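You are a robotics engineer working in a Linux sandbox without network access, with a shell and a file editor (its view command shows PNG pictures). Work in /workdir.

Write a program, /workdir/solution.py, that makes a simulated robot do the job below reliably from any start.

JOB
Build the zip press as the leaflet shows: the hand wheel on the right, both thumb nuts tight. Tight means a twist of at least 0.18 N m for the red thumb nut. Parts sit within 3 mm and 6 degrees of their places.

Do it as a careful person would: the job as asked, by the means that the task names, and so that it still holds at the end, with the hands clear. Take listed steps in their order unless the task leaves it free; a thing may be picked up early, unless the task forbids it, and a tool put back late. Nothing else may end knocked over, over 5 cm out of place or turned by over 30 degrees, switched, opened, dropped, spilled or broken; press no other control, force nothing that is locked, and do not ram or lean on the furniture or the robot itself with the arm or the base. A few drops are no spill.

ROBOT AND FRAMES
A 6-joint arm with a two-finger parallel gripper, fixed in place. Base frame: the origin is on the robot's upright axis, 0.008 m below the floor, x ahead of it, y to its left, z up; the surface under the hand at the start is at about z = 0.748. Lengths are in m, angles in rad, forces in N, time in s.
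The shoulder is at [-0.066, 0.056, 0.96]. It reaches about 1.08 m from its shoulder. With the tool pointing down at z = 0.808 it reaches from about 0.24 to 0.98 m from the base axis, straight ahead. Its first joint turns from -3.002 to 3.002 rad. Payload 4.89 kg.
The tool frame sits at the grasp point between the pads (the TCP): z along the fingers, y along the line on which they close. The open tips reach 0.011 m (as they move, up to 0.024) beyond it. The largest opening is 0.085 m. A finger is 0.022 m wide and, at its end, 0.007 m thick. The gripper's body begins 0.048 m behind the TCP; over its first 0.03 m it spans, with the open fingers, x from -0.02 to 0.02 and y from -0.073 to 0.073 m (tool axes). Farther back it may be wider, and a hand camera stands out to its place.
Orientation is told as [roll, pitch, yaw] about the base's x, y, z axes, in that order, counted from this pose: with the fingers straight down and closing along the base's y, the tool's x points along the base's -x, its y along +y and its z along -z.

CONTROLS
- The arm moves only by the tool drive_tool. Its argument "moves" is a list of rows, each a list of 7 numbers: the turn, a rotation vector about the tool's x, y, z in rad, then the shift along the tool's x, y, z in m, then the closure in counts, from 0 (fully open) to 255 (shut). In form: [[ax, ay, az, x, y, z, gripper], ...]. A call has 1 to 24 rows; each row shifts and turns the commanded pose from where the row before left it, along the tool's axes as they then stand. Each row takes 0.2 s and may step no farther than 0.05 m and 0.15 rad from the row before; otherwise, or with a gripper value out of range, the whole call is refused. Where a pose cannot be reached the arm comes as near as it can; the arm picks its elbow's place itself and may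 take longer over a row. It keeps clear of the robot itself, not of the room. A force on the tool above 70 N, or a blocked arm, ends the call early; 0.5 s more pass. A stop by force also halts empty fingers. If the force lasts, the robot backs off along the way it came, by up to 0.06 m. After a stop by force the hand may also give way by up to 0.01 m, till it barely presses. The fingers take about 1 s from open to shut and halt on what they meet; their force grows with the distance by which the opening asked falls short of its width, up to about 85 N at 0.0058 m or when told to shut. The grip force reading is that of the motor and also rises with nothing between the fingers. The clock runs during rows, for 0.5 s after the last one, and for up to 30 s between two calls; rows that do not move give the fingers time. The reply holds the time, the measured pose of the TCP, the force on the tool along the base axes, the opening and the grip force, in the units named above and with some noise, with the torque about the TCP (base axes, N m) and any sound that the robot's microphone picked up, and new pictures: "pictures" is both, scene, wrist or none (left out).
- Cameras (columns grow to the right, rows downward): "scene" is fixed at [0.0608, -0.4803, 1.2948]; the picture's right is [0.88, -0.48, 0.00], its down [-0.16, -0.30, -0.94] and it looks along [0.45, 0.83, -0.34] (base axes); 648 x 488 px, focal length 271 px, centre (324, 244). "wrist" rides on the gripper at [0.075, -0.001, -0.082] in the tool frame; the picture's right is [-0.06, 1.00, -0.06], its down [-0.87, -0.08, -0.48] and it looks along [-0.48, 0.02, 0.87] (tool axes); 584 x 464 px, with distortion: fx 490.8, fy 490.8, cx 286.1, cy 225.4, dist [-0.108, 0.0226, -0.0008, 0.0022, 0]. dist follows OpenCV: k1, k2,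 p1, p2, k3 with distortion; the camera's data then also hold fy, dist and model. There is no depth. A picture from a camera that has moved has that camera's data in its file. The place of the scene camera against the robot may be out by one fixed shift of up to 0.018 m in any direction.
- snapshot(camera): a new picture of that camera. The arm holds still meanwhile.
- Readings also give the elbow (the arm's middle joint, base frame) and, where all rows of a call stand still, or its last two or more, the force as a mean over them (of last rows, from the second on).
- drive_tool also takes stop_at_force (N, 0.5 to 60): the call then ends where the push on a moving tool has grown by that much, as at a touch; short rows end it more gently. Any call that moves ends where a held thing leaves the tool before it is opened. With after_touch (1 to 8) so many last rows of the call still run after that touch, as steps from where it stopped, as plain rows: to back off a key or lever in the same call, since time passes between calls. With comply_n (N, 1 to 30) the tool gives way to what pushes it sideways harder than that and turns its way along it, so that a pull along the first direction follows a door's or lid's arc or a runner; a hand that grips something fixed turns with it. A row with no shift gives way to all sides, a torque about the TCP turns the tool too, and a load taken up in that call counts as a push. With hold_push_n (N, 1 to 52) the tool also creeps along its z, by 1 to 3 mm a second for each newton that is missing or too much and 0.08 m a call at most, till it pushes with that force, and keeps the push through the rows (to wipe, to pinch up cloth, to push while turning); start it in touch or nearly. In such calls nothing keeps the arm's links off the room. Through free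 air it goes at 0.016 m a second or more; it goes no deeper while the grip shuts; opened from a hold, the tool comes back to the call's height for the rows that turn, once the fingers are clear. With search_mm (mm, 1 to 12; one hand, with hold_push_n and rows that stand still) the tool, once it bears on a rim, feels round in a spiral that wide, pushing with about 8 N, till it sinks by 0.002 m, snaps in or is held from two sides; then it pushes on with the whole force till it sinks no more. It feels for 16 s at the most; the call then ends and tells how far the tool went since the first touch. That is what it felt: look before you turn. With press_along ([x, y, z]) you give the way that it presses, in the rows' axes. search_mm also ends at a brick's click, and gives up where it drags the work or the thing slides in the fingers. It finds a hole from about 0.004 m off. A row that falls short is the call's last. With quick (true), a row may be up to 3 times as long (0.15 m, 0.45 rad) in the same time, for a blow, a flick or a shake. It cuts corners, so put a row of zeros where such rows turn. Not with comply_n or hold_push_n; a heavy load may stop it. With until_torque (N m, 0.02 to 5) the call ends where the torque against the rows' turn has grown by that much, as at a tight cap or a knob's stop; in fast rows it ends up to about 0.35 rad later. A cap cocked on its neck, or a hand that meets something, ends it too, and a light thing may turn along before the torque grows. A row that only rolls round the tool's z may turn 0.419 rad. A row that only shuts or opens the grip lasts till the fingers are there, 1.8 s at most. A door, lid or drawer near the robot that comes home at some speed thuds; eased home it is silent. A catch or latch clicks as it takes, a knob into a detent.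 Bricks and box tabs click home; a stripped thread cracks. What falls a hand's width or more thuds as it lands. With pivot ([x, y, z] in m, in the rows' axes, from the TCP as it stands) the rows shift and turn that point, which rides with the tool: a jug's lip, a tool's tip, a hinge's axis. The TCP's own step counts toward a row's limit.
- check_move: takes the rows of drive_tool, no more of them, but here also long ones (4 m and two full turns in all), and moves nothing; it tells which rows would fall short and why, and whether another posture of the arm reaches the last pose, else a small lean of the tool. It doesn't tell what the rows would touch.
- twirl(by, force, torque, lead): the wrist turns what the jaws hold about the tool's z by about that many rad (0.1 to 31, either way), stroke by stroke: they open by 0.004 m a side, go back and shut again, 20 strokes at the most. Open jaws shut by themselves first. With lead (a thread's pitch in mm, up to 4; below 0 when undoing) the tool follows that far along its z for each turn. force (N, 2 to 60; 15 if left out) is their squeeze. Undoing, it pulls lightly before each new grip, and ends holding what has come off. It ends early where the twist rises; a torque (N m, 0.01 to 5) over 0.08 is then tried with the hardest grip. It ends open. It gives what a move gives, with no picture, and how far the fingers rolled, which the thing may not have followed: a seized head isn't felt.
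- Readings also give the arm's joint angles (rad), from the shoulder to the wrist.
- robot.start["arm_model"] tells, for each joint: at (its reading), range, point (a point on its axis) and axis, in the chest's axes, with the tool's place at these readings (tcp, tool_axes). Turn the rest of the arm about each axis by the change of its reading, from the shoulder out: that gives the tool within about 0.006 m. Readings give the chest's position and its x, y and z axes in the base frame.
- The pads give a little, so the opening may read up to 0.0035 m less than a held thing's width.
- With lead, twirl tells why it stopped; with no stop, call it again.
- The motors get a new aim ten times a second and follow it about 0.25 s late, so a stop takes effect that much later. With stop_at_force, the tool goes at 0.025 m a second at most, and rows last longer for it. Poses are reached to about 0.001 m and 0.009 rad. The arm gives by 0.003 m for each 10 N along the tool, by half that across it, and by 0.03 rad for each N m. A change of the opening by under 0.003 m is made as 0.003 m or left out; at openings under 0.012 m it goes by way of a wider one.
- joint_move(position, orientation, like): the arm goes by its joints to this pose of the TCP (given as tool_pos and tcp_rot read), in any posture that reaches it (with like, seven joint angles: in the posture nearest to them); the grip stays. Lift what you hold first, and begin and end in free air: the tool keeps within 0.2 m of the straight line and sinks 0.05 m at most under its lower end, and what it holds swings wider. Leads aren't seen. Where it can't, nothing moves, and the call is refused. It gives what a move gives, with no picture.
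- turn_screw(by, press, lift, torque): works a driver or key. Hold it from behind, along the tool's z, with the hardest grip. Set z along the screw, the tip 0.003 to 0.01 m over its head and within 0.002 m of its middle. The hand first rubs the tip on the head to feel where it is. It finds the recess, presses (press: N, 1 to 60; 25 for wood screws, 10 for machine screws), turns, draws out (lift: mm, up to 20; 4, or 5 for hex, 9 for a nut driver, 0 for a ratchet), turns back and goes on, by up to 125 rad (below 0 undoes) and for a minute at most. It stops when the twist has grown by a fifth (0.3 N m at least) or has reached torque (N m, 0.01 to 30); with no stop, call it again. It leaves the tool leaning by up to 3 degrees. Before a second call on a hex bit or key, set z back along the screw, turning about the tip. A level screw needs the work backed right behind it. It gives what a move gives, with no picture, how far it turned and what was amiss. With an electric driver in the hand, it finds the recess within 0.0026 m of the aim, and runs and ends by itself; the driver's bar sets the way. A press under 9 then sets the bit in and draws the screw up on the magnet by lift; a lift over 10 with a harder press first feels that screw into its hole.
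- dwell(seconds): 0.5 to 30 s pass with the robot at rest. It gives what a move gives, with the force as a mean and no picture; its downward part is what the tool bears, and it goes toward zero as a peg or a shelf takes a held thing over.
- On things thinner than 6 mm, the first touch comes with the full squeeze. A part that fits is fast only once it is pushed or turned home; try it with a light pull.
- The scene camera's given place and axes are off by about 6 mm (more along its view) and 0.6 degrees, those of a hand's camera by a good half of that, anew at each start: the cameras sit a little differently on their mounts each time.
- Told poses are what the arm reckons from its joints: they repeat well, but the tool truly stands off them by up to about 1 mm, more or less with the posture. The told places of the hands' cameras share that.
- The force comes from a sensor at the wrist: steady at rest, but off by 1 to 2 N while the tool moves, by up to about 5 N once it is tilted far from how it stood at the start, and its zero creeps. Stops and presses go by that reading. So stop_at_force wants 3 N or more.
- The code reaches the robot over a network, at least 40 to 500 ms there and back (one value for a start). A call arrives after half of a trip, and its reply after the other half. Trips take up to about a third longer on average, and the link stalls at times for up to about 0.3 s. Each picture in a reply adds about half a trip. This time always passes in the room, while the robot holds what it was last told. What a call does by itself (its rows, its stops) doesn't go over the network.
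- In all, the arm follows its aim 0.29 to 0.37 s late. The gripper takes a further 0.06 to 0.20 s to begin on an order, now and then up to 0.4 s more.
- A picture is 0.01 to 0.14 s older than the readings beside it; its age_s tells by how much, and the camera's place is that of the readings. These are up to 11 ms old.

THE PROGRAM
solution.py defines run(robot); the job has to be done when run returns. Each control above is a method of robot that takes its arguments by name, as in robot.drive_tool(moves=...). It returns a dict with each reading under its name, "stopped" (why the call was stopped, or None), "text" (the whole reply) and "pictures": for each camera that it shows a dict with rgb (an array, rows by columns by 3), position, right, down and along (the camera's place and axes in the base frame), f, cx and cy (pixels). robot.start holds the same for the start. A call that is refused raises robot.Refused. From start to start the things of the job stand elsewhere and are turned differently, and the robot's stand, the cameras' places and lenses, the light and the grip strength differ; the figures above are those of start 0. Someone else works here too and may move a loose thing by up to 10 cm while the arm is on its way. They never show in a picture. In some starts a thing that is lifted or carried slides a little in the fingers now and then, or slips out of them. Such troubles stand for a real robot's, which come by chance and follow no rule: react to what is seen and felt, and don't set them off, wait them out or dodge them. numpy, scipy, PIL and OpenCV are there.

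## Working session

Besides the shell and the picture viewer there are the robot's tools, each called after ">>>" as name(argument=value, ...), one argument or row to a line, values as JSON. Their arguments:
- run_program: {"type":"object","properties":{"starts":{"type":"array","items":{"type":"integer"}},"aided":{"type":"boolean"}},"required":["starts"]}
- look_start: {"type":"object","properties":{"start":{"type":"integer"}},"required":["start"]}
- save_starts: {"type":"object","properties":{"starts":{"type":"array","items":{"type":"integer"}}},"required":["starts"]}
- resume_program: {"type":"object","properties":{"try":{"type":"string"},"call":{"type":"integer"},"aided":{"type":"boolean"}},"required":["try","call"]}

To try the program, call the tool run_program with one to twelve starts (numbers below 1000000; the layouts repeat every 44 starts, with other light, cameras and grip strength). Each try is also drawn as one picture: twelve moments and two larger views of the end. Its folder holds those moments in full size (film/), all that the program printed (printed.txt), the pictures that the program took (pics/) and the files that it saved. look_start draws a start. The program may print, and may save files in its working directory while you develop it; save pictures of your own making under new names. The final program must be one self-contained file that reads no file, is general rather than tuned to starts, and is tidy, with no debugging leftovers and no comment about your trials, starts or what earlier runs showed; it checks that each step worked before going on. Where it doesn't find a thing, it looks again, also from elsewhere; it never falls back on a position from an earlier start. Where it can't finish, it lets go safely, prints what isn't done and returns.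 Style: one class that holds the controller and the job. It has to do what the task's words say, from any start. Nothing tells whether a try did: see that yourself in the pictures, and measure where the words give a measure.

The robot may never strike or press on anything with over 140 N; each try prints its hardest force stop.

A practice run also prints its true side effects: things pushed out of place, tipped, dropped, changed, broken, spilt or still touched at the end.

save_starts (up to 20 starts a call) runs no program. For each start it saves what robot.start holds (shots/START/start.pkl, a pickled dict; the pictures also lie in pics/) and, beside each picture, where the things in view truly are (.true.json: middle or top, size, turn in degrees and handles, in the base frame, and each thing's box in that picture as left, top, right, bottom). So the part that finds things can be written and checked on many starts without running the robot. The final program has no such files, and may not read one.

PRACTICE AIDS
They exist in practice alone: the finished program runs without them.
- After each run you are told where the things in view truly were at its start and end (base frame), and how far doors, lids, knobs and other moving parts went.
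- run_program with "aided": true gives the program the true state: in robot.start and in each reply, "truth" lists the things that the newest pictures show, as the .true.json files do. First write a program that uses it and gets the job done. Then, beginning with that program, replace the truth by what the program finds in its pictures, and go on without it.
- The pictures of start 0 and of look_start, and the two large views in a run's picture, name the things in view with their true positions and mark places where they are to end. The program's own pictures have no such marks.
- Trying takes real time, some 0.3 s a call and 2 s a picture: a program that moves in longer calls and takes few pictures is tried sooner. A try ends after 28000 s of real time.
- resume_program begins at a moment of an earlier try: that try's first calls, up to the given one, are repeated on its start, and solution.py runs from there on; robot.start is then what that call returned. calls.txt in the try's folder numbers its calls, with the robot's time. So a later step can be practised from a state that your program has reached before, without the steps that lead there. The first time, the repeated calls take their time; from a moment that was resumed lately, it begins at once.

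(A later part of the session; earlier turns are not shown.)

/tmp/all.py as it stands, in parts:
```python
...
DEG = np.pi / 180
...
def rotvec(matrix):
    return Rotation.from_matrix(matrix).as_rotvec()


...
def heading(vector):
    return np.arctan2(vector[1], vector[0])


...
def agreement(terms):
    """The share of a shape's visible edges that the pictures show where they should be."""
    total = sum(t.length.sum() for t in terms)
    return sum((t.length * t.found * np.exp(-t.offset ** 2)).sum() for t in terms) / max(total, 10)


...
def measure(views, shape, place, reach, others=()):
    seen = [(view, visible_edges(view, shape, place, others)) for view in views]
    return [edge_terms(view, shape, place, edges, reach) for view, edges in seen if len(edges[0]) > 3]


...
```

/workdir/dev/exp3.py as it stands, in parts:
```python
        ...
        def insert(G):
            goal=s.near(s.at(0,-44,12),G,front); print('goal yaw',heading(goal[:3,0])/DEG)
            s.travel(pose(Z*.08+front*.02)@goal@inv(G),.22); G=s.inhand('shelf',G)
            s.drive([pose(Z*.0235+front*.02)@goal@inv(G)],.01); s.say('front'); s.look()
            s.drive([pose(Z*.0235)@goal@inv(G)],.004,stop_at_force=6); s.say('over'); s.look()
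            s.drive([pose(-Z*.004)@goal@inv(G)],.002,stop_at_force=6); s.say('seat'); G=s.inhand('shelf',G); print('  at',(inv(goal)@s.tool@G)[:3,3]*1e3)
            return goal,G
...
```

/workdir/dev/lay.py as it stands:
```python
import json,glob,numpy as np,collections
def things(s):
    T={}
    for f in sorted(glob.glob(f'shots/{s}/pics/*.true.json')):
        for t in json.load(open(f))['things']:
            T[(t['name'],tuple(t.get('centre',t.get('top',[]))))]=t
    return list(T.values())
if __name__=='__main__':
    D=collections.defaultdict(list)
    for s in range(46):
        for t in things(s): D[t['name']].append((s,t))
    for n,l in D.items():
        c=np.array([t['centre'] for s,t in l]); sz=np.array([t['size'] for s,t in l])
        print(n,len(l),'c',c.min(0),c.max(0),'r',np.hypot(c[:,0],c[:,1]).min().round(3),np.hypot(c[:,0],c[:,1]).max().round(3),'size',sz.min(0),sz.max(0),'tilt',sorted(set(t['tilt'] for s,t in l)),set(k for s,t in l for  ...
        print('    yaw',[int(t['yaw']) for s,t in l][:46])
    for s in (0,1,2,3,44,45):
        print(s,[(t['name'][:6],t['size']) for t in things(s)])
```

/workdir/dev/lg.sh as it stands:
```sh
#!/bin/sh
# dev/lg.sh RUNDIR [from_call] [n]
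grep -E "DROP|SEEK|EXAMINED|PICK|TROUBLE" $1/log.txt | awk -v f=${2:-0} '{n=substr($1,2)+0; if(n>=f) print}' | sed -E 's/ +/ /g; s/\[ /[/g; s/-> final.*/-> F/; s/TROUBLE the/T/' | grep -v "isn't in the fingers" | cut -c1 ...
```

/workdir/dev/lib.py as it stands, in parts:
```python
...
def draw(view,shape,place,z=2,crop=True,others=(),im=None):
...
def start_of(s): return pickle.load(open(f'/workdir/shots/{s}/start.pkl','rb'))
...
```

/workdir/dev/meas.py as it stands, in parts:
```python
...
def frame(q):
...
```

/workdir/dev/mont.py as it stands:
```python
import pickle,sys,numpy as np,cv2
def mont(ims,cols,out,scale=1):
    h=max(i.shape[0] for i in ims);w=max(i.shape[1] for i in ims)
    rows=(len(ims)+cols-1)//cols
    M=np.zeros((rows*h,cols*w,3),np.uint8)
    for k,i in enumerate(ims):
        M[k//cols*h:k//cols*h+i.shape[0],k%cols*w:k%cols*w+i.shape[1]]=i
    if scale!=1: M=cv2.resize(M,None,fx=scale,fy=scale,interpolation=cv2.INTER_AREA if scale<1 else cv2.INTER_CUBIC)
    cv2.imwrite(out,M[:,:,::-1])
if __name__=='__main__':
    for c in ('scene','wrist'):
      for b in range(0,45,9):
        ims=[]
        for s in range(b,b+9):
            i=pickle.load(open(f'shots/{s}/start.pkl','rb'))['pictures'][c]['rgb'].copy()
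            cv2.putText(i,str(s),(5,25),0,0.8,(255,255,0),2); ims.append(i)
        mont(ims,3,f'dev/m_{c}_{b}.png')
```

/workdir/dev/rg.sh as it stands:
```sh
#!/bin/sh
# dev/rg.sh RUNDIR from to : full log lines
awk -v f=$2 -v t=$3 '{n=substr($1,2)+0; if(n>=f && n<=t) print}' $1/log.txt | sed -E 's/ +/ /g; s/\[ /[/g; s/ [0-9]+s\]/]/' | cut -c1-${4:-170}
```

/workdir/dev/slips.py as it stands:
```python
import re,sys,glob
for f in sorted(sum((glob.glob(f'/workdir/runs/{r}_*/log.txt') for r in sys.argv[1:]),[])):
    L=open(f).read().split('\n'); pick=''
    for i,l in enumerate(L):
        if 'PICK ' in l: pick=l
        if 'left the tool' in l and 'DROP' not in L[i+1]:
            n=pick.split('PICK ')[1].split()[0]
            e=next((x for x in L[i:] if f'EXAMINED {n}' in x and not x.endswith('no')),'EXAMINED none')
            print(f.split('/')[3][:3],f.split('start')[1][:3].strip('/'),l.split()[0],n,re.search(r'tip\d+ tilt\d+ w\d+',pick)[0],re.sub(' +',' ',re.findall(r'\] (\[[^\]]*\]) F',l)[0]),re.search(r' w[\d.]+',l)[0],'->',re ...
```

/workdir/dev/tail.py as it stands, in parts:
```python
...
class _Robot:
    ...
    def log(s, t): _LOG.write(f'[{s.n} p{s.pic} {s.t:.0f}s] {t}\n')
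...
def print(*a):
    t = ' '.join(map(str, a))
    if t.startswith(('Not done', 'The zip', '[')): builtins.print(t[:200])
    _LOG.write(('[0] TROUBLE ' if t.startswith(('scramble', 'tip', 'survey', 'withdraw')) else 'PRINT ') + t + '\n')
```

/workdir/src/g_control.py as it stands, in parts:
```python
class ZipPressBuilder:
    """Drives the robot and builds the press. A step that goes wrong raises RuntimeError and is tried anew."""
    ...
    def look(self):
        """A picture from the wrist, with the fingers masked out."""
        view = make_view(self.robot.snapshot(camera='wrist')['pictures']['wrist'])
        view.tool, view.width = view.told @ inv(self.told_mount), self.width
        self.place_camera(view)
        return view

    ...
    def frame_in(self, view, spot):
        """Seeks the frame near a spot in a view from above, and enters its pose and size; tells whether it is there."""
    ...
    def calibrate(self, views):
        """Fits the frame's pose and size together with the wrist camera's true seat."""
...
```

>>> run_program(
  starts=[105,106,107,108,109,110,111,112,113,114,115,116],
)

```text
start 105: the program ran to its end; ended at 886 s after 260 calls; force stops 0; side effects: none; picture: runs/031_start105/film.png
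truly, at the start (base frame, m): blue bearing block middle [0.546, -0.13, 0.758], turned 138.0 degrees; blue bearing block middle [0.865, 0.144, 0.758], turned -78.0 degrees; blue bearing block middle [0.625, 0.142, 0.758], turned 3.0 degrees; blue bearing block middle [0.701, 0.074, 0.758], turned -9.0 degrees; silver drive roller middle [0.763, -0.504, 0.774], turned -66.0 degrees; orange rubber roller middle [0.772, 0.081, 0.774], turned -115.0 degrees; yellow bridge plate middle [0.788, -0.267, 0.752], turned -91.0 degrees; white feed shelf middle [0.583, -0.328, 0.764], turned -87.0 degrees; red thumb nut middle [0.66, -0.016, 0.75], turned -61.0 degrees; tumbler middle [0.509, 0.043, 0.788], turned 113.0 degrees
truly, at the end (base frame, m): blue bearing block middle [0.73, -0.117, 0.77], turned 91.0 degrees; blue bearing block middle [0.734, -0.238, 0.8], turned -88.0 degrees; blue bearing block middle [0.73, -0.117, 0.8], turned 92.0 degrees; blue bearing block middle [0.734, -0.238, 0.77], turned -88.0 degrees; silver drive roller middle [0.733, -0.193, 0.779], turned -89.0 degrees; orange rubber roller middle [0.732, -0.178, 0.809], turned 92.0 degrees; yellow bridge plate middle [0.732, -0.179, 0.825], turned -89.0 degrees; white feed shelf middle [0.687, -0.179, 0.776], turned -88.0 degrees; red thumb nut middle [0.747, -0.117, 0.843], turned -100.0 degrees; red thumb nut middle [0.716, -0.238, 0.843], turned -94.0 degrees; leaflet middle [0.953, -0.232, 0.88], turned -89.0 degrees; tumbler middle [0.509, 0.043, 0.788], turned 113.0 degrees; wooden roller rest middle [0.774, 0.08, 0.76], turned -115.0 degrees; wooden roller rest middle [0.756, -0.491, 0.76], turned -66.0 degrees
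The zip press is built.
[1] parks, cpu 143

start 106: the program ran to its end; ended at 852 s after 242 calls; force stops 0; side effects: none; picture: runs/031_start106/film.png
truly, at the start (base frame, m): blue bearing block middle [0.391, 0.33, 0.756], turned -36.0 degrees; blue bearing block middle [0.664, 0.37, 0.756], turned 88.0 degrees; blue bearing block middle [0.663, 0.548, 0.756], turned 33.0 degrees; blue bearing block middle [0.517, 0.4, 0.756], turned 38.0 degrees; silver drive roller middle [0.686, 0.001, 0.771], turned -39.0 degrees; orange rubber roller middle [0.446, 0.554, 0.771], turned -64.0 degrees; yellow bridge plate middle [0.604, 0.175, 0.751], turned 164.0 degrees; white feed shelf middle [0.697, 0.302, 0.762], turned -114.0 degrees; red thumb nut middle [0.55, 0.448, 0.749], turned -111.0 degrees; red thumb nut middle [0.529, 0.597, 0.749], turned -43.0 degrees; wooden roller rest middle [0.447, 0.554, 0.758], turned -64.0 degrees
truly, at the end (base frame, m): blue bearing block middle [0.556, 0.341, 0.767], turned 129.0 degrees; blue bearing block middle [0.628, 0.251, 0.767], turned 129.0 degrees; silver drive roller middle [0.6, 0.285, 0.776], turned -51.0 degrees; orange rubber roller middle [0.592, 0.296, 0.805], turned 129.0 degrees; yellow bridge plate middle [0.593, 0.296, 0.82], turned 129.0 degrees; white feed shelf middle [0.559, 0.27, 0.774], turned -51.0 degrees; red thumb nut middle [0.569, 0.351, 0.837], turned 176.0 degrees; red thumb nut middle [0.615, 0.241, 0.837], turned -147.0 degrees; wooden roller rest middle [0.675, 0.009, 0.758], turned -39.0 degrees; tumbler middle [0.843, 0.13, 0.787], turned -153.0 degrees; wooden roller rest middle [0.447, 0.554, 0.758], turned -64.0 degrees
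The zip press is built.
[0] parks, cpu 113

start 107: the program ran to its end; ended at 1076 s after 280 calls; force stops 0; side effects: none; picture: runs/031_start107/film.png
truly, at the start (base frame, m): blue bearing block middle [0.493, 0.322, 0.765], turned 107.0 degrees; blue bearing block middle [0.764, 0.494, 0.765], turned -68.0 degrees; blue bearing block middle [0.394, 0.581, 0.765], turned 139.0 degrees; blue bearing block middle [0.497, 0.371, 0.765], turned -48.0 degrees; silver drive roller middle [0.765, 0.251, 0.781], turned -53.0 degrees; orange rubber roller middle [0.487, 0.674, 0.781], turned 0.0 degrees; yellow bridge plate middle [0.899, 0.367, 0.76], turned -66.0 degrees; white feed shelf middle [0.669, 0.58, 0.771], turned 121.0 degrees; red thumb nut middle [0.478, 0.514, 0.758], turned -177.0 degrees; red thumb nut middle [0.628, 0.691, 0.758], turned 33.0 degrees
truly, at the end (base frame, m): blue bearing block middle [0.572, 0.491, 0.807], turned 140.0 degrees; blue bearing block middle [0.664, 0.413, 0.777], turned -40.0 degrees; blue bearing block middle [0.664, 0.413, 0.807], turned 140.0 degrees; blue bearing block middle [0.571, 0.491, 0.777], turned -40.0 degrees; silver drive roller middle [0.629, 0.443, 0.786], turned -40.0 degrees; yellow bridge plate middle [0.618, 0.452, 0.833], turned -40.0 degrees; white feed shelf middle [0.59, 0.419, 0.783], turned 140.0 degrees; red thumb nut middle [0.652, 0.4, 0.85], turned 6.0 degrees; red thumb nut middle [0.583, 0.505, 0.85], turned -179.0 degrees; wooden roller rest middle [0.756, 0.261, 0.767], turned -53.0 degrees; wooden roller rest middle [0.488, 0.674, 0.767], turned 0.0 degrees; tumbler middle [0.654, 0.083, 0.796], turned 76.0 degrees; leaflet middle [0.851,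 0.697, 0.882], turned -44.0 degrees
The zip press is built.
[2] parks, cpu 214

start 108: the program ran to its end; ended at 850 s after 249 calls; force stops 0; side effects: none; picture: runs/031_start108/film.png
truly, at the start (base frame, m): blue bearing block middle [0.68, 0.388, 0.763], turned -43.0 degrees; blue bearing block middle [0.506, 0.494, 0.763], turned 144.0 degrees; blue bearing block middle [0.766, 0.456, 0.763], turned 123.0 degrees; blue bearing block middle [0.721, 0.423, 0.763], turned -48.0 degrees; silver drive roller middle [0.846, 0.078, 0.778], turned -50.0 degrees; orange rubber roller middle [0.425, 0.439, 0.778], turned -43.0 degrees; yellow bridge plate middle [0.751, 0.276, 0.758], turned 109.0 degrees; white feed shelf middle [0.54, 0.226, 0.769], turned -142.0 degrees; red thumb nut middle [0.675, 0.546, 0.756], turned 11.0 degrees; red thumb nut middle [0.597, 0.529, 0.756], turned -33.0 degrees; wooden roller rest middle [0.838, 0.089, 0.765], turned -50.0 degrees
truly, at the end (base frame, m): blue bearing block middle [0.601, 0.366, 0.774], turned -47.0 degrees; blue bearing block middle [0.601, 0.365, 0.802], turned 133.0 degrees; blue bearing block middle [0.677, 0.284, 0.774], turned -47.0 degrees; silver drive roller middle [0.648, 0.315, 0.782], turned -47.0 degrees; yellow bridge plate middle [0.64, 0.324, 0.825], turned 133.0 degrees; white feed shelf middle [0.61, 0.296, 0.78], turned -47.0 degrees; red thumb nut middle [0.665, 0.272, 0.842], turned 128.0 degrees; red thumb nut middle [0.613, 0.376, 0.842], turned 94.0 degrees; wooden roller rest middle [0.425, 0.44, 0.765], turned -43.0 degrees; wooden roller rest middle [0.838, 0.089, 0.765], turned -51.0 degrees; leaflet middle [0.944, 0.482, 0.877], turned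 -48.0 degrees
The zip press is built.
[0] parks, cpu 109

start 109: the program ran to its end; ended at 845 s after 258 calls; force stops 0; side effects: none; picture: runs/031_start109/film.png
truly, at the start (base frame, m): blue bearing block middle [0.24, 0.551, 0.761], turned -92.0 degrees; blue bearing block middle [0.244, 0.652, 0.761], turned -30.0 degrees; blue bearing block middle [0.452, 0.471, 0.761], turned -174.0 degrees; blue bearing block middle [0.536, 0.326, 0.761], turned -132.0 degrees; silver drive roller middle [0.829, 0.237, 0.777], turned -3.0 degrees; orange rubber roller middle [0.382, 0.573, 0.777], turned -29.0 degrees; yellow bridge plate middle [0.85, 0.397, 0.756], turned -39.0 degrees; white feed shelf middle [0.665, 0.589, 0.768], turned 114.0 degrees; red thumb nut middle [0.621, 0.769, 0.754], turned 4.0 degrees; red thumb nut middle [0.606, 0.85, 0.754], turned 75.0 degrees; wooden roller rest middle [0.815, 0.237, 0.763], turned -3.0 degrees
truly, at the end (base frame, m): blue bearing block middle [0.571, 0.501, 0.803], turned -38.0 degrees; blue bearing block middle [0.664, 0.427, 0.803], turned -38.0 degrees; blue bearing block middle [0.664, 0.427, 0.773], turned 142.0 degrees; blue bearing block middle [0.571, 0.5, 0.773], turned -38.0 degrees; silver drive roller middle [0.629, 0.455, 0.782], turned -38.0 degrees; yellow bridge plate middle [0.617, 0.464, 0.828], turned -39.0 degrees; white feed shelf middle [0.591, 0.429, 0.779], turned 141.0 degrees; red thumb nut middle [0.581, 0.514, 0.845], turned 111.0 degrees; red thumb nut middle [0.653, 0.413, 0.845], turned 140.0 degrees; wooden roller rest middle [0.383, 0.575, 0.763], turned -29.0 degrees; wooden roller rest middle [0.815, 0.237, 0.763], turned -3.0 degrees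; leaflet middle [0.856, 0.693, 0.872], turned -38.0 degrees; tumbler middle [0.455, 0.758, 0.792], turned 102.0 degrees
The zip press is built.
[2] parks, cpu 124

start 110: the program ran to its end; ended at 1214 s after 527 calls; force stops 0; side effects: none; picture: runs/031_start110/film.png
truly, at the start (base frame, m): blue bearing block middle [0.436, 0.589, 0.761], turned -21.0 degrees; blue bearing block middle [0.168, 0.514, 0.761], turned -173.0 degrees; blue bearing block middle [0.524, 0.56, 0.761], turned -160.0 degrees; blue bearing block middle [0.278, 0.692, 0.761], turned -105.0 degrees; silver drive roller middle [0.644, 0.126, 0.776], turned -55.0 degrees; orange rubber roller middle [0.305, 0.554, 0.776], turned -27.0 degrees; yellow bridge plate middle [0.762, 0.227, 0.756], turned 136.0 degrees; white feed shelf middle [0.598, 0.464, 0.767], turned -158.0 degrees; red thumb nut middle [0.394, 0.649, 0.754], turned -67.0 degrees; red thumb nut middle [0.486, 0.627, 0.754], turned 51.0 degrees; wooden roller rest middle [0.305, 0.555, 0.763], turned -27.0 degrees; tumbler middle [0.28, 0.374, 0.792], turned -128.0 degrees
truly, at the end (base frame, m): blue bearing block middle [0.46, 0.427, 0.772], turned 139.0 degrees; blue bearing block middle [0.168, 0.514, 0.761], turned -173.0 degrees; blue bearing block middle [0.201, 0.549, 0.756], turned -168.0 degrees; blue bearing block middle [0.453, 0.169, 0.761], turned 0.0 degrees; silver drive roller middle [0.644, 0.126, 0.776], turned -55.0 degrees; orange rubber roller middle [0.305, 0.554, 0.776], turned -27.0 degrees; yellow bridge plate middle [0.762, 0.227, 0.756], turned 136.0 degrees; white feed shelf middle [0.598, 0.464, 0.767], turned -158.0 degrees; red thumb nut middle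 [0.394, 0.649, 0.754], turned -67.0 degrees; red thumb nut middle [0.486, 0.627, 0.754], turned 51.0 degrees; wooden roller rest middle [0.637, 0.138, 0.763], turned -55.0 degrees; tumbler middle [0.28, 0.374, 0.792], turned -128.0 degrees
Not done: lower left bearing block, lower right bearing block, drive roller, upper left bearing block, upper right bearing block, rubber roller, bridge plate, left thumb nut, right thumb nut, feed she
[0] parks, cpu 365

start 111: the program ran to its end; ended at 888 s after 227 calls; force stops 0; side effects: none; picture: runs/031_start111/film.png
truly, at the start (base frame, m): blue bearing block middle [0.581, 0.379, 0.758], turned 67.0 degrees; blue bearing block middle [0.502, 0.463, 0.758], turned 38.0 degrees; blue bearing block middle [0.181, 0.525, 0.758], turned 86.0 degrees; blue bearing block middle [0.223, 0.791, 0.758], turned -176.0 degrees; silver drive roller middle [0.56, 0.211, 0.773], turned -31.0 degrees; orange rubber roller middle [0.223, 0.631, 0.773], turned -27.0 degrees; yellow bridge plate middle [0.729, 0.428, 0.752], turned -21.0 degrees; white feed shelf middle [0.463, 0.58, 0.764], turned -37.0 degrees; red thumb nut middle [0.31, 0.427, 0.751], turned 67.0 degrees; red thumb nut middle [0.416, 0.546, 0.751], turned -14.0 degrees; wooden roller rest middle [0.548, 0.217, 0.76], turned -31.0 degrees
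truly, at the end (base frame, m): blue bearing block middle [0.483, 0.402, 0.769], turned 138.0 degrees; blue bearing block middle [0.395, 0.481, 0.769], turned 138.0 degrees; silver drive roller middle [0.449, 0.433, 0.778], turned -42.0 degrees; yellow bridge plate middle [0.438, 0.442, 0.823], turned -42.0 degrees; white feed shelf middle [0.41, 0.409, 0.776], turned -42.0 degrees; red thumb nut middle [0.471, 0.389, 0.841], turned 123.0 degrees; red thumb nut middle [0.406, 0.493, 0.841], turned 68.0 degrees; tumbler middle [0.19, 0.366, 0.789], turned -2.0 degrees; wooden roller rest middle [0.548, 0.217, 0.76], turned -31.0 degrees; leaflet middle [0.538, 0.72, 0.866], turned -40.0 degrees; wooden roller rest middle [0.223, 0.632, 0.76], turned -27.0 degrees
The zip press is built.
[0] parks, cpu 109

start 112: the program ran to its end; ended at 950 s after 262 calls; force stops 0; side effects: none; picture: runs/031_start112/film.png
truly, at the start (base frame, m): blue bearing block middle [0.489, 0.496, 0.761], turned 15.0 degrees; blue bearing block middle [0.666, 0.52, 0.761], turned -2.0 degrees; blue bearing block middle [0.38, 0.723, 0.761], turned 80.0 degrees; blue bearing block middle [0.286, 0.563, 0.761], turned 4.0 degrees; silver drive roller middle [0.736, 0.285, 0.776], turned -41.0 degrees; orange rubber roller middle [0.475, 0.664, 0.776], turned -74.0 degrees; yellow bridge plate middle [0.776, 0.445, 0.756], turned -11.0 degrees; white feed shelf middle [0.9, 0.307, 0.767], turned 3.0 degrees; red thumb nut middle [0.666, 0.653, 0.754], turned 0.0 degrees; red thumb nut middle [0.613, 0.745, 0.754], turned 112.0 degrees; wooden roller rest middle [0.476, 0.665, 0.763], turned -74.0 degrees
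truly, at the end (base frame, m): blue bearing block middle [0.668, 0.434, 0.772], turned -42.0 degrees; blue bearing block middle [0.582, 0.511, 0.772], turned -42.0 degrees; blue bearing block middle [0.582, 0.511, 0.801], turned 138.0 degrees; silver drive roller middle [0.635, 0.464, 0.781], turned -42.0 degrees; yellow bridge plate middle [0.626, 0.473, 0.825], turned -42.0 degrees; white feed shelf middle [0.598, 0.441, 0.778], turned -42.0 degrees; red thumb nut middle [0.593, 0.524, 0.842], turned 81.0 degrees; red thumb nut middle [0.657, 0.422, 0.842], turned -149.0 degrees; wooden roller rest middle [0.726, 0.293, 0.763], turned -41.0 degrees; wooden roller rest middle [0.477, 0.665, 0.763], turned -74.0 degrees; leaflet middle [0.917, 0.668, 0.879], turned -37.0 degrees
The zip press is built.
[0] parks, cpu 105

start 113: the program ran to its end; ended at 1055 s after 460 calls; force stops 0; side effects: press nut on the floor; picture: runs/031_start113/film.png
truly, at the start (base frame, m): blue bearing block middle [0.548, 0.545, 0.746], turned 46.0 degrees; blue bearing block middle [0.419, 0.801, 0.746], turned -135.0 degrees; blue bearing block middle [0.419, 0.388, 0.746], turned -41.0 degrees; blue bearing block middle [0.516, 0.629, 0.746], turned -153.0 degrees; silver drive roller middle [0.742, 0.214, 0.762], turned -43.0 degrees; orange rubber roller middle [0.415, 0.6, 0.762], turned -72.0 degrees; yellow bridge plate middle [0.522, 0.114, 0.741], turned -14.0 degrees; white feed shelf middle [0.816, 0.3, 0.753], turned 56.0 degrees; red thumb nut middle [0.326, 0.676, 0.739], turned 118.0 degrees; red thumb nut middle [0.453, 0.662, 0.739], turned -139.0 degrees; wooden roller rest middle [0.733, 0.224, 0.748], turned -43.0 degrees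; tumbler middle [0.771, -0.04, 0.778], turned 141.0 degrees
truly, at the end (base frame, m): blue bearing block middle [0.525, 0.44, 0.758], turned -46.0 degrees; blue bearing block middle [0.525, 0.44, 0.788], turned 134.0 degrees; silver drive roller middle [0.576, 0.388, 0.767], turned -46.0 degrees; yellow bridge plate middle [0.566, 0.398, 0.812], turned -46.0 degrees; white feed shelf middle [0.816, 0.3, 0.753], turned 56.0 degrees; red thumb nut middle [0.537, 0.452, 0.83], turned -157.0 degrees; tumbler middle [0.771, -0.04, 0.778], turned 141.0 degrees; wooden roller rest middle [0.733, 0.224, 0.748], turned -43.0 degrees
Not done: right thumb nut, feed shelf
[0] parks, cpu 145

start 114: the program ran to its end; ended at 1077 s after 307 calls; force stops 0; side effects: none; picture: runs/031_start114/film.png
truly, at the start (base frame, m): blue bearing block middle [0.338, 0.593, 0.755], turned 65.0 degrees; blue bearing block middle [0.575, 0.629, 0.755], turned 86.0 degrees; blue bearing block middle [0.333, 0.354, 0.755], turned 71.0 degrees; blue bearing block middle [0.314, 0.527, 0.755], turned 68.0 degrees; silver drive roller middle [0.642, 0.193, 0.77], turned -21.0 degrees; orange rubber roller middle [0.391, 0.69, 0.77], turned -34.0 degrees; yellow bridge plate middle [0.696, 0.539, 0.75], turned 31.0 degrees; white feed shelf middle [0.833, 0.287, 0.761], turned 135.0 degrees; red thumb nut middle [0.511, 0.699, 0.748], turned -65.0 degrees; red thumb nut middle [0.46, 0.777, 0.748], turned 110.0 degrees; tumbler middle [0.22, 0.732, 0.786], turned -53.0 degrees; wooden roller rest middle [0.391, 0.691, 0.757], turned -34.0 degrees
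truly, at the end (base frame, m): blue bearing block middle [0.5, 0.535, 0.767], turned 140.0 degrees; blue bearing block middle [0.591, 0.459, 0.767], turned 140.0 degrees; silver drive roller middle [0.555, 0.489, 0.775], turned -40.0 degrees; yellow bridge plate middle [0.544, 0.497, 0.821], turned -40.0 degrees; white feed shelf middle [0.518, 0.464, 0.773], turned 140.0 degrees; red thumb nut middle [0.512, 0.548, 0.838], turned 168.0 degrees; red thumb nut middle [0.58, 0.446, 0.838], turned -50.0 degrees; wooden roller rest middle [0.391, 0.69, 0.757], turned -34.0 degrees; wooden roller rest middle [0.629, 0.197, 0.757], turned -22.0 degrees; leaflet middle [0.768, 0.759, 0.863], turned -45.0 degrees
The zip press is built.
[2] parks, cpu 136

start 115: the program ran to its end; ended at 938 s after 280 calls; force stops 0; side effects: none; picture: runs/031_start115/film.png
truly, at the start (base frame, m): blue bearing block middle [0.498, 0.693, 0.758], turned -55.0 degrees; blue bearing block middle [0.316, 0.475, 0.758], turned 106.0 degrees; blue bearing block middle [0.456, 0.933, 0.758], turned 121.0 degrees; blue bearing block middle [0.366, 0.433, 0.758], turned -7.0 degrees; silver drive roller middle [0.759, 0.343, 0.774], turned -30.0 degrees; orange rubber roller middle [0.362, 0.678, 0.774], turned -15.0 degrees; yellow bridge plate middle [0.74, 0.529, 0.753], turned -164.0 degrees; white feed shelf middle [0.616, 0.391, 0.765], turned -143.0 degrees; red thumb nut middle [0.467, 0.776, 0.751], turned 132.0 degrees; red thumb nut middle [0.477, 0.873, 0.751], turned 28.0 degrees; tumbler middle [0.363, 0.267, 0.789], turned -81.0 degrees; wooden roller rest middle [0.362, 0.679, 0.76], turned -15.0 degrees
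truly, at the end (base frame, m): blue bearing block middle [0.481, 0.586, 0.77], turned -38.0 degrees; blue bearing block middle [0.481, 0.586, 0.8], turned 141.0 degrees; blue bearing block middle [0.575, 0.512, 0.77], turned -39.0 degrees; silver drive roller middle [0.539, 0.541, 0.779], turned -39.0 degrees; yellow bridge plate middle [0.528, 0.549, 0.825], turned 142.0 degrees; white feed shelf middle [0.501, 0.514, 0.777], turned -37.0 degrees; red thumb nut middle [0.492, 0.599, 0.843], turned 175.0 degrees; red thumb nut middle [0.564, 0.498, 0.843], turned -52.0 degrees; wooden roller rest middle [0.362, 0.679, 0.76], turned -15.0 degrees; tumbler middle [0.363, 0.267, 0.789], turned -81.0 degrees; wooden roller rest middle [0.747, 0.349, 0.76], turned -30.0 degrees; leaflet middle [0.766, 0.786, 0.871], turned -37.0 degrees
The zip press is built.
[2] parks, cpu 146

start 116: the program ran to its end; ended at 806 s after 237 calls; force stops 0; side effects: none; picture: runs/031_start116/film.png
truly, at the start (base frame, m): blue bearing block middle [0.296, 0.293, 0.75], turned -35.0 degrees; blue bearing block middle [0.353, 0.402, 0.75], turned -21.0 degrees; blue bearing block middle [0.568, 0.465, 0.75], turned -43.0 degrees; blue bearing block middle [0.569, 0.716, 0.75], turned 11.0 degrees; silver drive roller middle [0.654, 0.089, 0.765], turned -36.0 degrees; orange rubber roller middle [0.369, 0.584, 0.765], turned -22.0 degrees; yellow bridge plate middle [0.771, 0.353, 0.745], turned -123.0 degrees; white feed shelf middle [0.858, 0.146, 0.756], turned 113.0 degrees; red thumb nut middle [0.461, 0.515, 0.743], turned -16.0 degrees; red thumb nut middle [0.485, 0.6, 0.743], turned -133.0 degrees; tumbler middle [0.397, 0.188, 0.782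], turned 39.0 degrees; wooden roller rest middle [0.368, 0.583, 0.752], turned -22.0 degrees
truly, at the end (base frame, m): blue bearing block middle [0.567, 0.401, 0.79], turned -49.0 degrees; blue bearing block middle [0.642, 0.314, 0.762], turned -49.0 degrees; blue bearing block middle [0.567, 0.401, 0.762], turned -49.0 degrees; blue bearing block middle [0.642, 0.314, 0.79], turned -49.0 degrees; silver drive roller middle [0.614, 0.347, 0.77], turned -49.0 degrees; orange rubber roller middle [0.606, 0.357, 0.799], turned -49.0 degrees; yellow bridge plate middle [0.605, 0.357, 0.814], turned 131.0 degrees; white feed shelf middle [0.573, 0.33, 0.768], turned 131.0 degrees; red thumb nut middle [0.579, 0.412, 0.831], turned -165.0 degrees; red thumb nut middle [0.629, 0.303, 0.831], turned 118.0 degrees; tumbler middle [0.397, 0.188, 0.782], turned 39.0 degrees; wooden roller rest middle [0.643, 0.098, 0.752], turned -36.0 degrees; wooden roller rest middle [0.369, 0.584, 0.752], turned -22.0 degrees; leaflet middle [0.883, 0.571, 0.869], turned -52.0 degrees
The zip press is built.
[0] parks, cpu 112
```

```bash
cd /workdir; python3 dev/slips.py 031 | cut -c1-200; grep -h "survey scale" runs/031_start*/log.txt | cut -c1-150; dev/lg.sh runs/031_start110 | cut -c1-170 | head -60
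```

```text
031 105 [135 orange tip0 tilt0 w30 [-121.5 38.3 116.1]  w25.2 ->   [-128.4 37.1 14.7] yaw87 tip0
031 107 [168 nut tip0 tilt0 w26 [-76.8 8.8 155.2]  w22.0 ->   [-161. 49.4 16.3] yaw42 tip180
031 108 [65 block tip0 tilt0 w19 [25.2 69.3 97.5]  w14.0 ->   [17.6 83.5 -0. ] yaw-3 tip0
031 110 [215 block tip0 tilt0 w20 [-58.3 -2.9 143.6]  w13.6 ->   [-344.5 -92.1 10.2] yaw53 tip90
031 114 [47 block tip0 tilt0 w20 [-57.8 28.1 151.6]  w13.9 ->   [-48.3 74.1 10.2] yaw-106 tip90
031 114 [71 block tip0 tilt0 w20 [-80.2 -4.1 153.5]  w13.9 ->   [-114.2 -19.3 -0. ] yaw-22 tip0
[37 p19 62s] survey scale 1.0075 frame [ 732.  -177.2  743.4] yaw -88.4 mount [-1.3 -1.6  1.5] missing []
[37 p19 59s] survey scale 0.9592 frame [591.8 295.5 741.8] yaw -51.3 mount [-3.1 -0.7 -1.7] missing []
[37 p19 70s] survey scale 1.0083 frame [617.5 452.9 750.2] yaw -40.1 mount [ 0.9 -0.5 -2. ] missing []
[38 p19 62s] survey scale 0.9343 frame [639.3 325.2 748.3] yaw -46.9 mount [-0.3  3.9  3.9] missing []
[37 p19 56s] survey scale 0.9890 frame [617.3 463.7 745.9] yaw -38.3 mount [-0.4  3.7 -1.8] missing []
[38 p19 63s] survey scale 0.9843 frame [506.4 389.8 755.6] yaw -41.4 mount [ 0.1  0.8 -5.8] missing []
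[38 p19 69s] survey scale 0.9792 frame [438.9 441.4 743.2] yaw -41.8 mount [1.8 1.7 5.4] missing []
[37 p19 74s] survey scale 0.9619 frame [624.8 473.3 746.3] yaw -41.8 mount [ 0.5  2.  -2.8] missing []
[37 p19 64s] survey scale 0.9815 frame [565.6 397.9 731.5] yaw -46.0 mount [2.3 0.3 0.1] missing []
[37 p19 68s] survey scale 0.9798 frame [544.3 497.4 740.6] yaw -40.1 mount [ 2.6 -1.  -3.8] missing []
[37 p19 57s] survey scale 0.9949 frame [527.6 548.4 743.7] yaw -38.6 mount [ 2.1 -2.1 -4.8] missing []
[38 p19 63s] survey scale 0.9578 frame [604.2 357.4 735.1] yaw -48.9 mount [-1.6 -1.   8.9] missing []
[40 p20 90s] PICK block [-97.7 138.8 -0. ] yaw61 tip0 tilt0 w20/32 cost0.2 -> F
[75 p28 143s] T bearing block doesn't go down into its place
[82 p29 163s] PICK block [-184.3 101.9 0. ] yaw21 tip0 tilt0 w20/32 cost0.5 -> F
[105 p36 212s] EXAMINED block no
[105 p36 212s] T bearing block isn't seen in its place
[106 p36 225s] SEEK block
[120 p42 259s] EXAMINED block no
[126 p45 282s] EXAMINED block no
[156 p60 341s] EXAMINED block no
[182 p73 407s] PICK block [104.4 -198.2 0. ] yaw42 tip0 tilt0 w20/32 cost0.7 -> F
[216 p80 474s] SEEK shelf
[229 p86 531s] EXAMINED shelf [20. 118.6 -0. ] yaw63 tip0
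[229 p86 531s] SEEK block
[243 p92 587s] EXAMINED block no
[249 p95 609s] EXAMINED block no
[279 p110 664s] EXAMINED block no
[310 p125 734s] EXAMINED block [-344.5 -92.1 10.2] yaw53 tip90
[313 p126 760s] PICK block [-372.8 76.4 0. ] yaw116 tip0 tilt0 w20/32 cost0.6 -> F
[350 p134 824s] T bearing block doesn't go down into its place
[355 p134 840s] SEEK block
[368 p140 879s] EXAMINED block [-336.7 -128.7 0. ] yaw47 tip0
[370 p141 897s] PICK block [106.2 -204.1 0. ] yaw41 tip0 tilt10 w20/32 cost1.1 -> F
[402 p149 946s] T bearing block doesn't go down into its place
[409 p150 964s] PICK block [103.7 -197. 0. ] yaw41 tip0 tilt0 w20/32 cost1.3 -> F
[415 p151 976s] T fingers didn't get a proper hold of the bearing block
[425 p155 999s] EXAMINED block [49.4 -217.3 -6.8] yaw33 tip1
[425 p155 999s] PICK block [49.4 -217.3 -6.8] yaw33 tip1 tilt2 w20/32 cost0.8 -> F
[434 p158 1034s] T bearing block has shifted too far in the fingers
[441 p159 1054s] PICK block [104.8 -200.5 0. ] yaw41 tip0 tilt0 w20/32 cost1.3 -> F
[476 p167 1105s] T bearing block doesn't go down into its place
[483 p168 1124s] PICK block [103.3 -198.7 0. ] yaw41 tip0 tilt10 w20/32 cost1.5 -> F
[521 p176 1196s] T bearing block doesn't go down into its place
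```

```bash
cd /workdir && dev/lg.sh runs/031_start113 | cut -c1-170 | sed -n 7,16p; n=$(grep "PICK nut" runs/031_start113/log.txt | tail -1 | sed 's/^\[\([0-9]*\).*/\1/'); dev/rg.sh runs/031_start113 $n $((n+22)) 260; cat dev/slips.py
```

```text
[146 p50 330s] PICK bridge [172.7 -228.7 -0. ] yaw32 tip0 tilt0 w49/61 cost0.2 -> F
[163 p55 371s] PICK nut [-268.7 102.2 -0. ] yaw47 tip0 tilt0 w26/38 cost0.2 -> F
[184 p60 556s] PICK nut [-366.5 20.8 -0. ] yaw46 tip0 tilt0 w26/38 cost0.2 -> F
[198 p63 610s] T thumb nut doesn't come tight
[207 p67 629s] EXAMINED nut no
[207 p67 629s] SEEK nut
[262 p94 729s] T thumb nut is nowhere to be seen
[263 p94 734s] SEEK nut
[311 p118 809s] T thumb nut is nowhere to be seen
[312 p118 815s] SEEK nut
[184 p60] match nut 0.73 v1 g10 [-366.5 20.8 -0. ] yaw46 tip0
[184 p60] PICK nut [-366.5 20.8 -0. ] yaw46 tip0 tilt0 w26/38 cost0.2 -> final [58.9 -17.1 90.3] yaw-0 tip0
[186 p61] match nut 0.73 v1 g1 [-366.4 20.6 -0. ] yaw46 tip0 moved [0.1 -0.2 -0. ]
[187 p61] drive11 [6] [-366.8 20.5 27.8] F[-0.6 -0.3 -0. ] w38.5 g0 
[188 p61] drive1 [] [-366.8 20.5 27.9] F[-0.4 -0. 0.2] w25.5 g18 
[189 p62] hold 0.69 w-0.0 at [-0.2 0.2 28.6] d[-0.2 0.2 0.6] [0.2 0. -0. ]
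[190 p62] drive2 [20] [-366.8 20.4 35.9] F[-0.7 -0.2 -0.4] w25.5 g18 
[193 p63] hold 0.70 w-0.0 at [-0.5 0.1 28.8] d[-0.3 -0. 0.2] [0.1 -0. -0. ]
[194 p63] drive1 [] [57.8 -17. 142.8] F[-0.7 -0.7 -0.5] w25.5 g19 
[195 p63] drive3 [6] [57.8 -16.8 128.6] F[-0.8 -0.6 0.2] w25.5 g17 
[196 p63] drive10 [6] [59. -16.6 124.8] F[-0.6 -0.4 -0.2] w25.5 g18 ['stopped in row 5']
[196 p63] lowered [0.5 0.5 5.7]
[197 p63] twirl0 [31, 15, 0.3, 1.0] [58.7 -15.9 121.7] F[-0.6 -0.4 -0.2] w0.0 g30 ['heard: thud', 'fingers rolled: 1.047', 'strokes: 1', 'stopped: the grip shut on nothing']
[198 p63] TROUBLE the thumb nut doesn't come tight
[199 p63] drive1 [20] [58.7 -15.9 176.7] F[-0.4 -0.6 -0.1] w0.0 g30 
[199 p63] STEP right thumb nut
[201 p64] match nut 0.00 v1 g1 [58.7 -17.9 90.3] yaw1 tip0 moved [-0.2 -0.8 -0. ]
[201 p64] EXAMINE nut [58.7 -17.9 90.3] yaw1 tip0
import re,sys,glob
for f in sorted(sum((glob.glob(f'/workdir/runs/{r}_*/log.txt') for r in sys.argv[1:]),[])):
    L=open(f).read().split('\n'); pick=''
    for i,l in enumerate(L):
        if 'PICK ' in l: pick=l
        if 'left the tool' in l and 'DROP' not in L[i+1]:
            n=pick.split('PICK ')[1].split()[0]
            e=next((x for x in L[i:] if f'EXAMINED {n}' in x and not x.endswith('no')),'EXAMINED none')
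            print(f.split('/')[3][:3],f.split('start')[1][:3].strip('/'),l.split()[0],n,re.search(r'tip\d+ tilt\d+ w\d+',pick)[0],re.sub(' +',' ',re.findall(r'\] (\[[^\]]*\]) F',l)[0]),re.search(r' w[\d.]+',l)[0],'->',re.sub(' +',' ',e.split('EXAMINED')[1]).replace(n,''))
```

```bash
cd /workdir && cat > dev/t_cal.py <<'E'
# replays frame finding + calibration of runs
import sys,time,re; sys.path.insert(0,'dev')
from lib import *
def load(d):
    L=pickle.load(open(d+'/log.pkl','rb')); S=pickle.loads(L['states'][min(L['states'])][1])
    b=ZipPressBuilder(Record(start=start_of(int(d.split('start')[1])%44))); b.told_mount=S['told_mount']; b.arm=S['arm']; b.robot=Record()
    fs=sorted(glob.glob(d+'/pics/*.png'),key=lambda f:int(os.path.basename(f).split('_')[0])); fs=[f for f in fs if not os.path.basename(f).startswith('000')]
    V=[]
    for f in fs[1:19]:
        p=json.load(open(f[:-3]+'json')); p['rgb']=cv2.imread(f)[:,:,::-1].copy()
        b.robot.snapshot=lambda camera:{'pictures':{'wrist':p}}; b.width=0.0852
        v=b.look(); v.rgb=p['rgb']; V.append(v)
    return b,V,S
def show(b,V,t): print(t,(b.frame[:3,3]*1e3).round(1),round(heading(b.frame[:3,0])/DEG,1),round(b.scale,4),(b.mount_error[:3,3]*1e3).round(1),(rotvec(b.mount_error[:3,:3])/DEG).round(2),'agree',round(agreement(measure(V,b.shapes['frame'],b.frame,2)),2),np.array([agreement(measure([v],b.shapes['frame'],b.frame,2)) for v in V]).round(2))
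if __name__=='__main__':
  for d in sys.argv[1:]:
    b,V,S=load(d); print(d,S['frame'][:3,3]*1e3,S['scale'])
    spot=V[0].camera[:3,3]+0.5*V[0].camera[:3,2]
    print(b.frame_in(V[0],spot)); show(b,V[:1],'first')
    b.calibrate(V[:13]); show(b,V[:13],'cal1')
    b.calibrate(V); show(b,V,'cal2')
  mont([draw(v,b.shapes['frame'],b.frame,2.5 if k<3 else 1.4) for k,v in enumerate([V[0],V[5],V[8],V[13],V[14],V[15]])],3,'dev/m.png')
E
python3 dev/t_cal.py runs/031_start111 runs/031_start116 runs/031_start110
```

```text
runs/031_start111 [438.941 441.408 743.226] 0.9791557917198275
True
first [439.7 435.2 745. ] -42.0 0.9856 [0. 0. 0.] [0. 0. 0.] agree 0.69 [0.69]
cal1 [439.  440.7 745.5] -41.9 0.9779 [2.1 1.3 3.6] [-0.29  0.28 -0.2 ] agree 0.7 [0.69 0.   0.71 0.69 0.73 0.67 0.64 0.7  0.69 0.76 0.69 0.68 0.  ]
cal2 [438.9 441.4 743.2] -41.8 0.9792 [1.8 1.7 5.4] [-0.26  0.36 -0.23] agree 0.69 [0.7  0.   0.69 0.7  0.72 0.67 0.63 0.69 0.68 0.77 0.69 0.63 0.   0.7  0.68 0.72 0.7  0.68]
runs/031_start116 [604.161 357.417 735.054] 0.9577720318664008
True
first [601.3 354.9 745. ] -48.8 0.9562 [0. 0. 0.] [0. 0. 0.] agree 0.64 [0.64]
cal1 [604.3 357.2 740.9] -49.0 0.9578 [-3.3  0.3  3.4] [-0.29  0.42  0.08] agree 0.62 [0.65 0.   0.36 0.62 0.65 0.59 0.49 0.5  0.59 0.74 0.   0.73 0.  ]
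cal2 [604.2 357.4 735.1] -48.9 0.9578 [-1.6 -1.   8.9] [-0.31  0.28  0.07] agree 0.63 [0.65 0.   0.61 0.62 0.65 0.58 0.44 0.58 0.59 0.73 0.   0.72 0.   0.65 0.57 0.65 0.69 0.61]
runs/031_start110 [506.37  389.795 755.599] 0.9842678351422155
True
first [503.7 387.8 745. ] -41.0 0.9929 [0. 0. 0.] [0. 0. 0.] agree 0.74 [0.74]
cal1 [505.4 389.6 770.7] -41.4 0.9828 [  0.7   5.4 -19.8] [-0.2  -0.02  0.38] agree 0.68 [0.74 0.   0.16 0.77 0.79 0.68 0.46 0.49 0.69 0.79 0.73 0.69 0.  ]
cal2 [506.3 389.7 757.6] -41.4 0.9838 [ 0.1  2.5 -7.6] [-0.34 -0.02  0.43] agree 0.5 [0.73 0.   0.14 0.74 0.78 0.66 0.21 0.3  0.69 0.77 0.73 0.66 0.   0.37 0.36 0.17 0.16 0.44]
```

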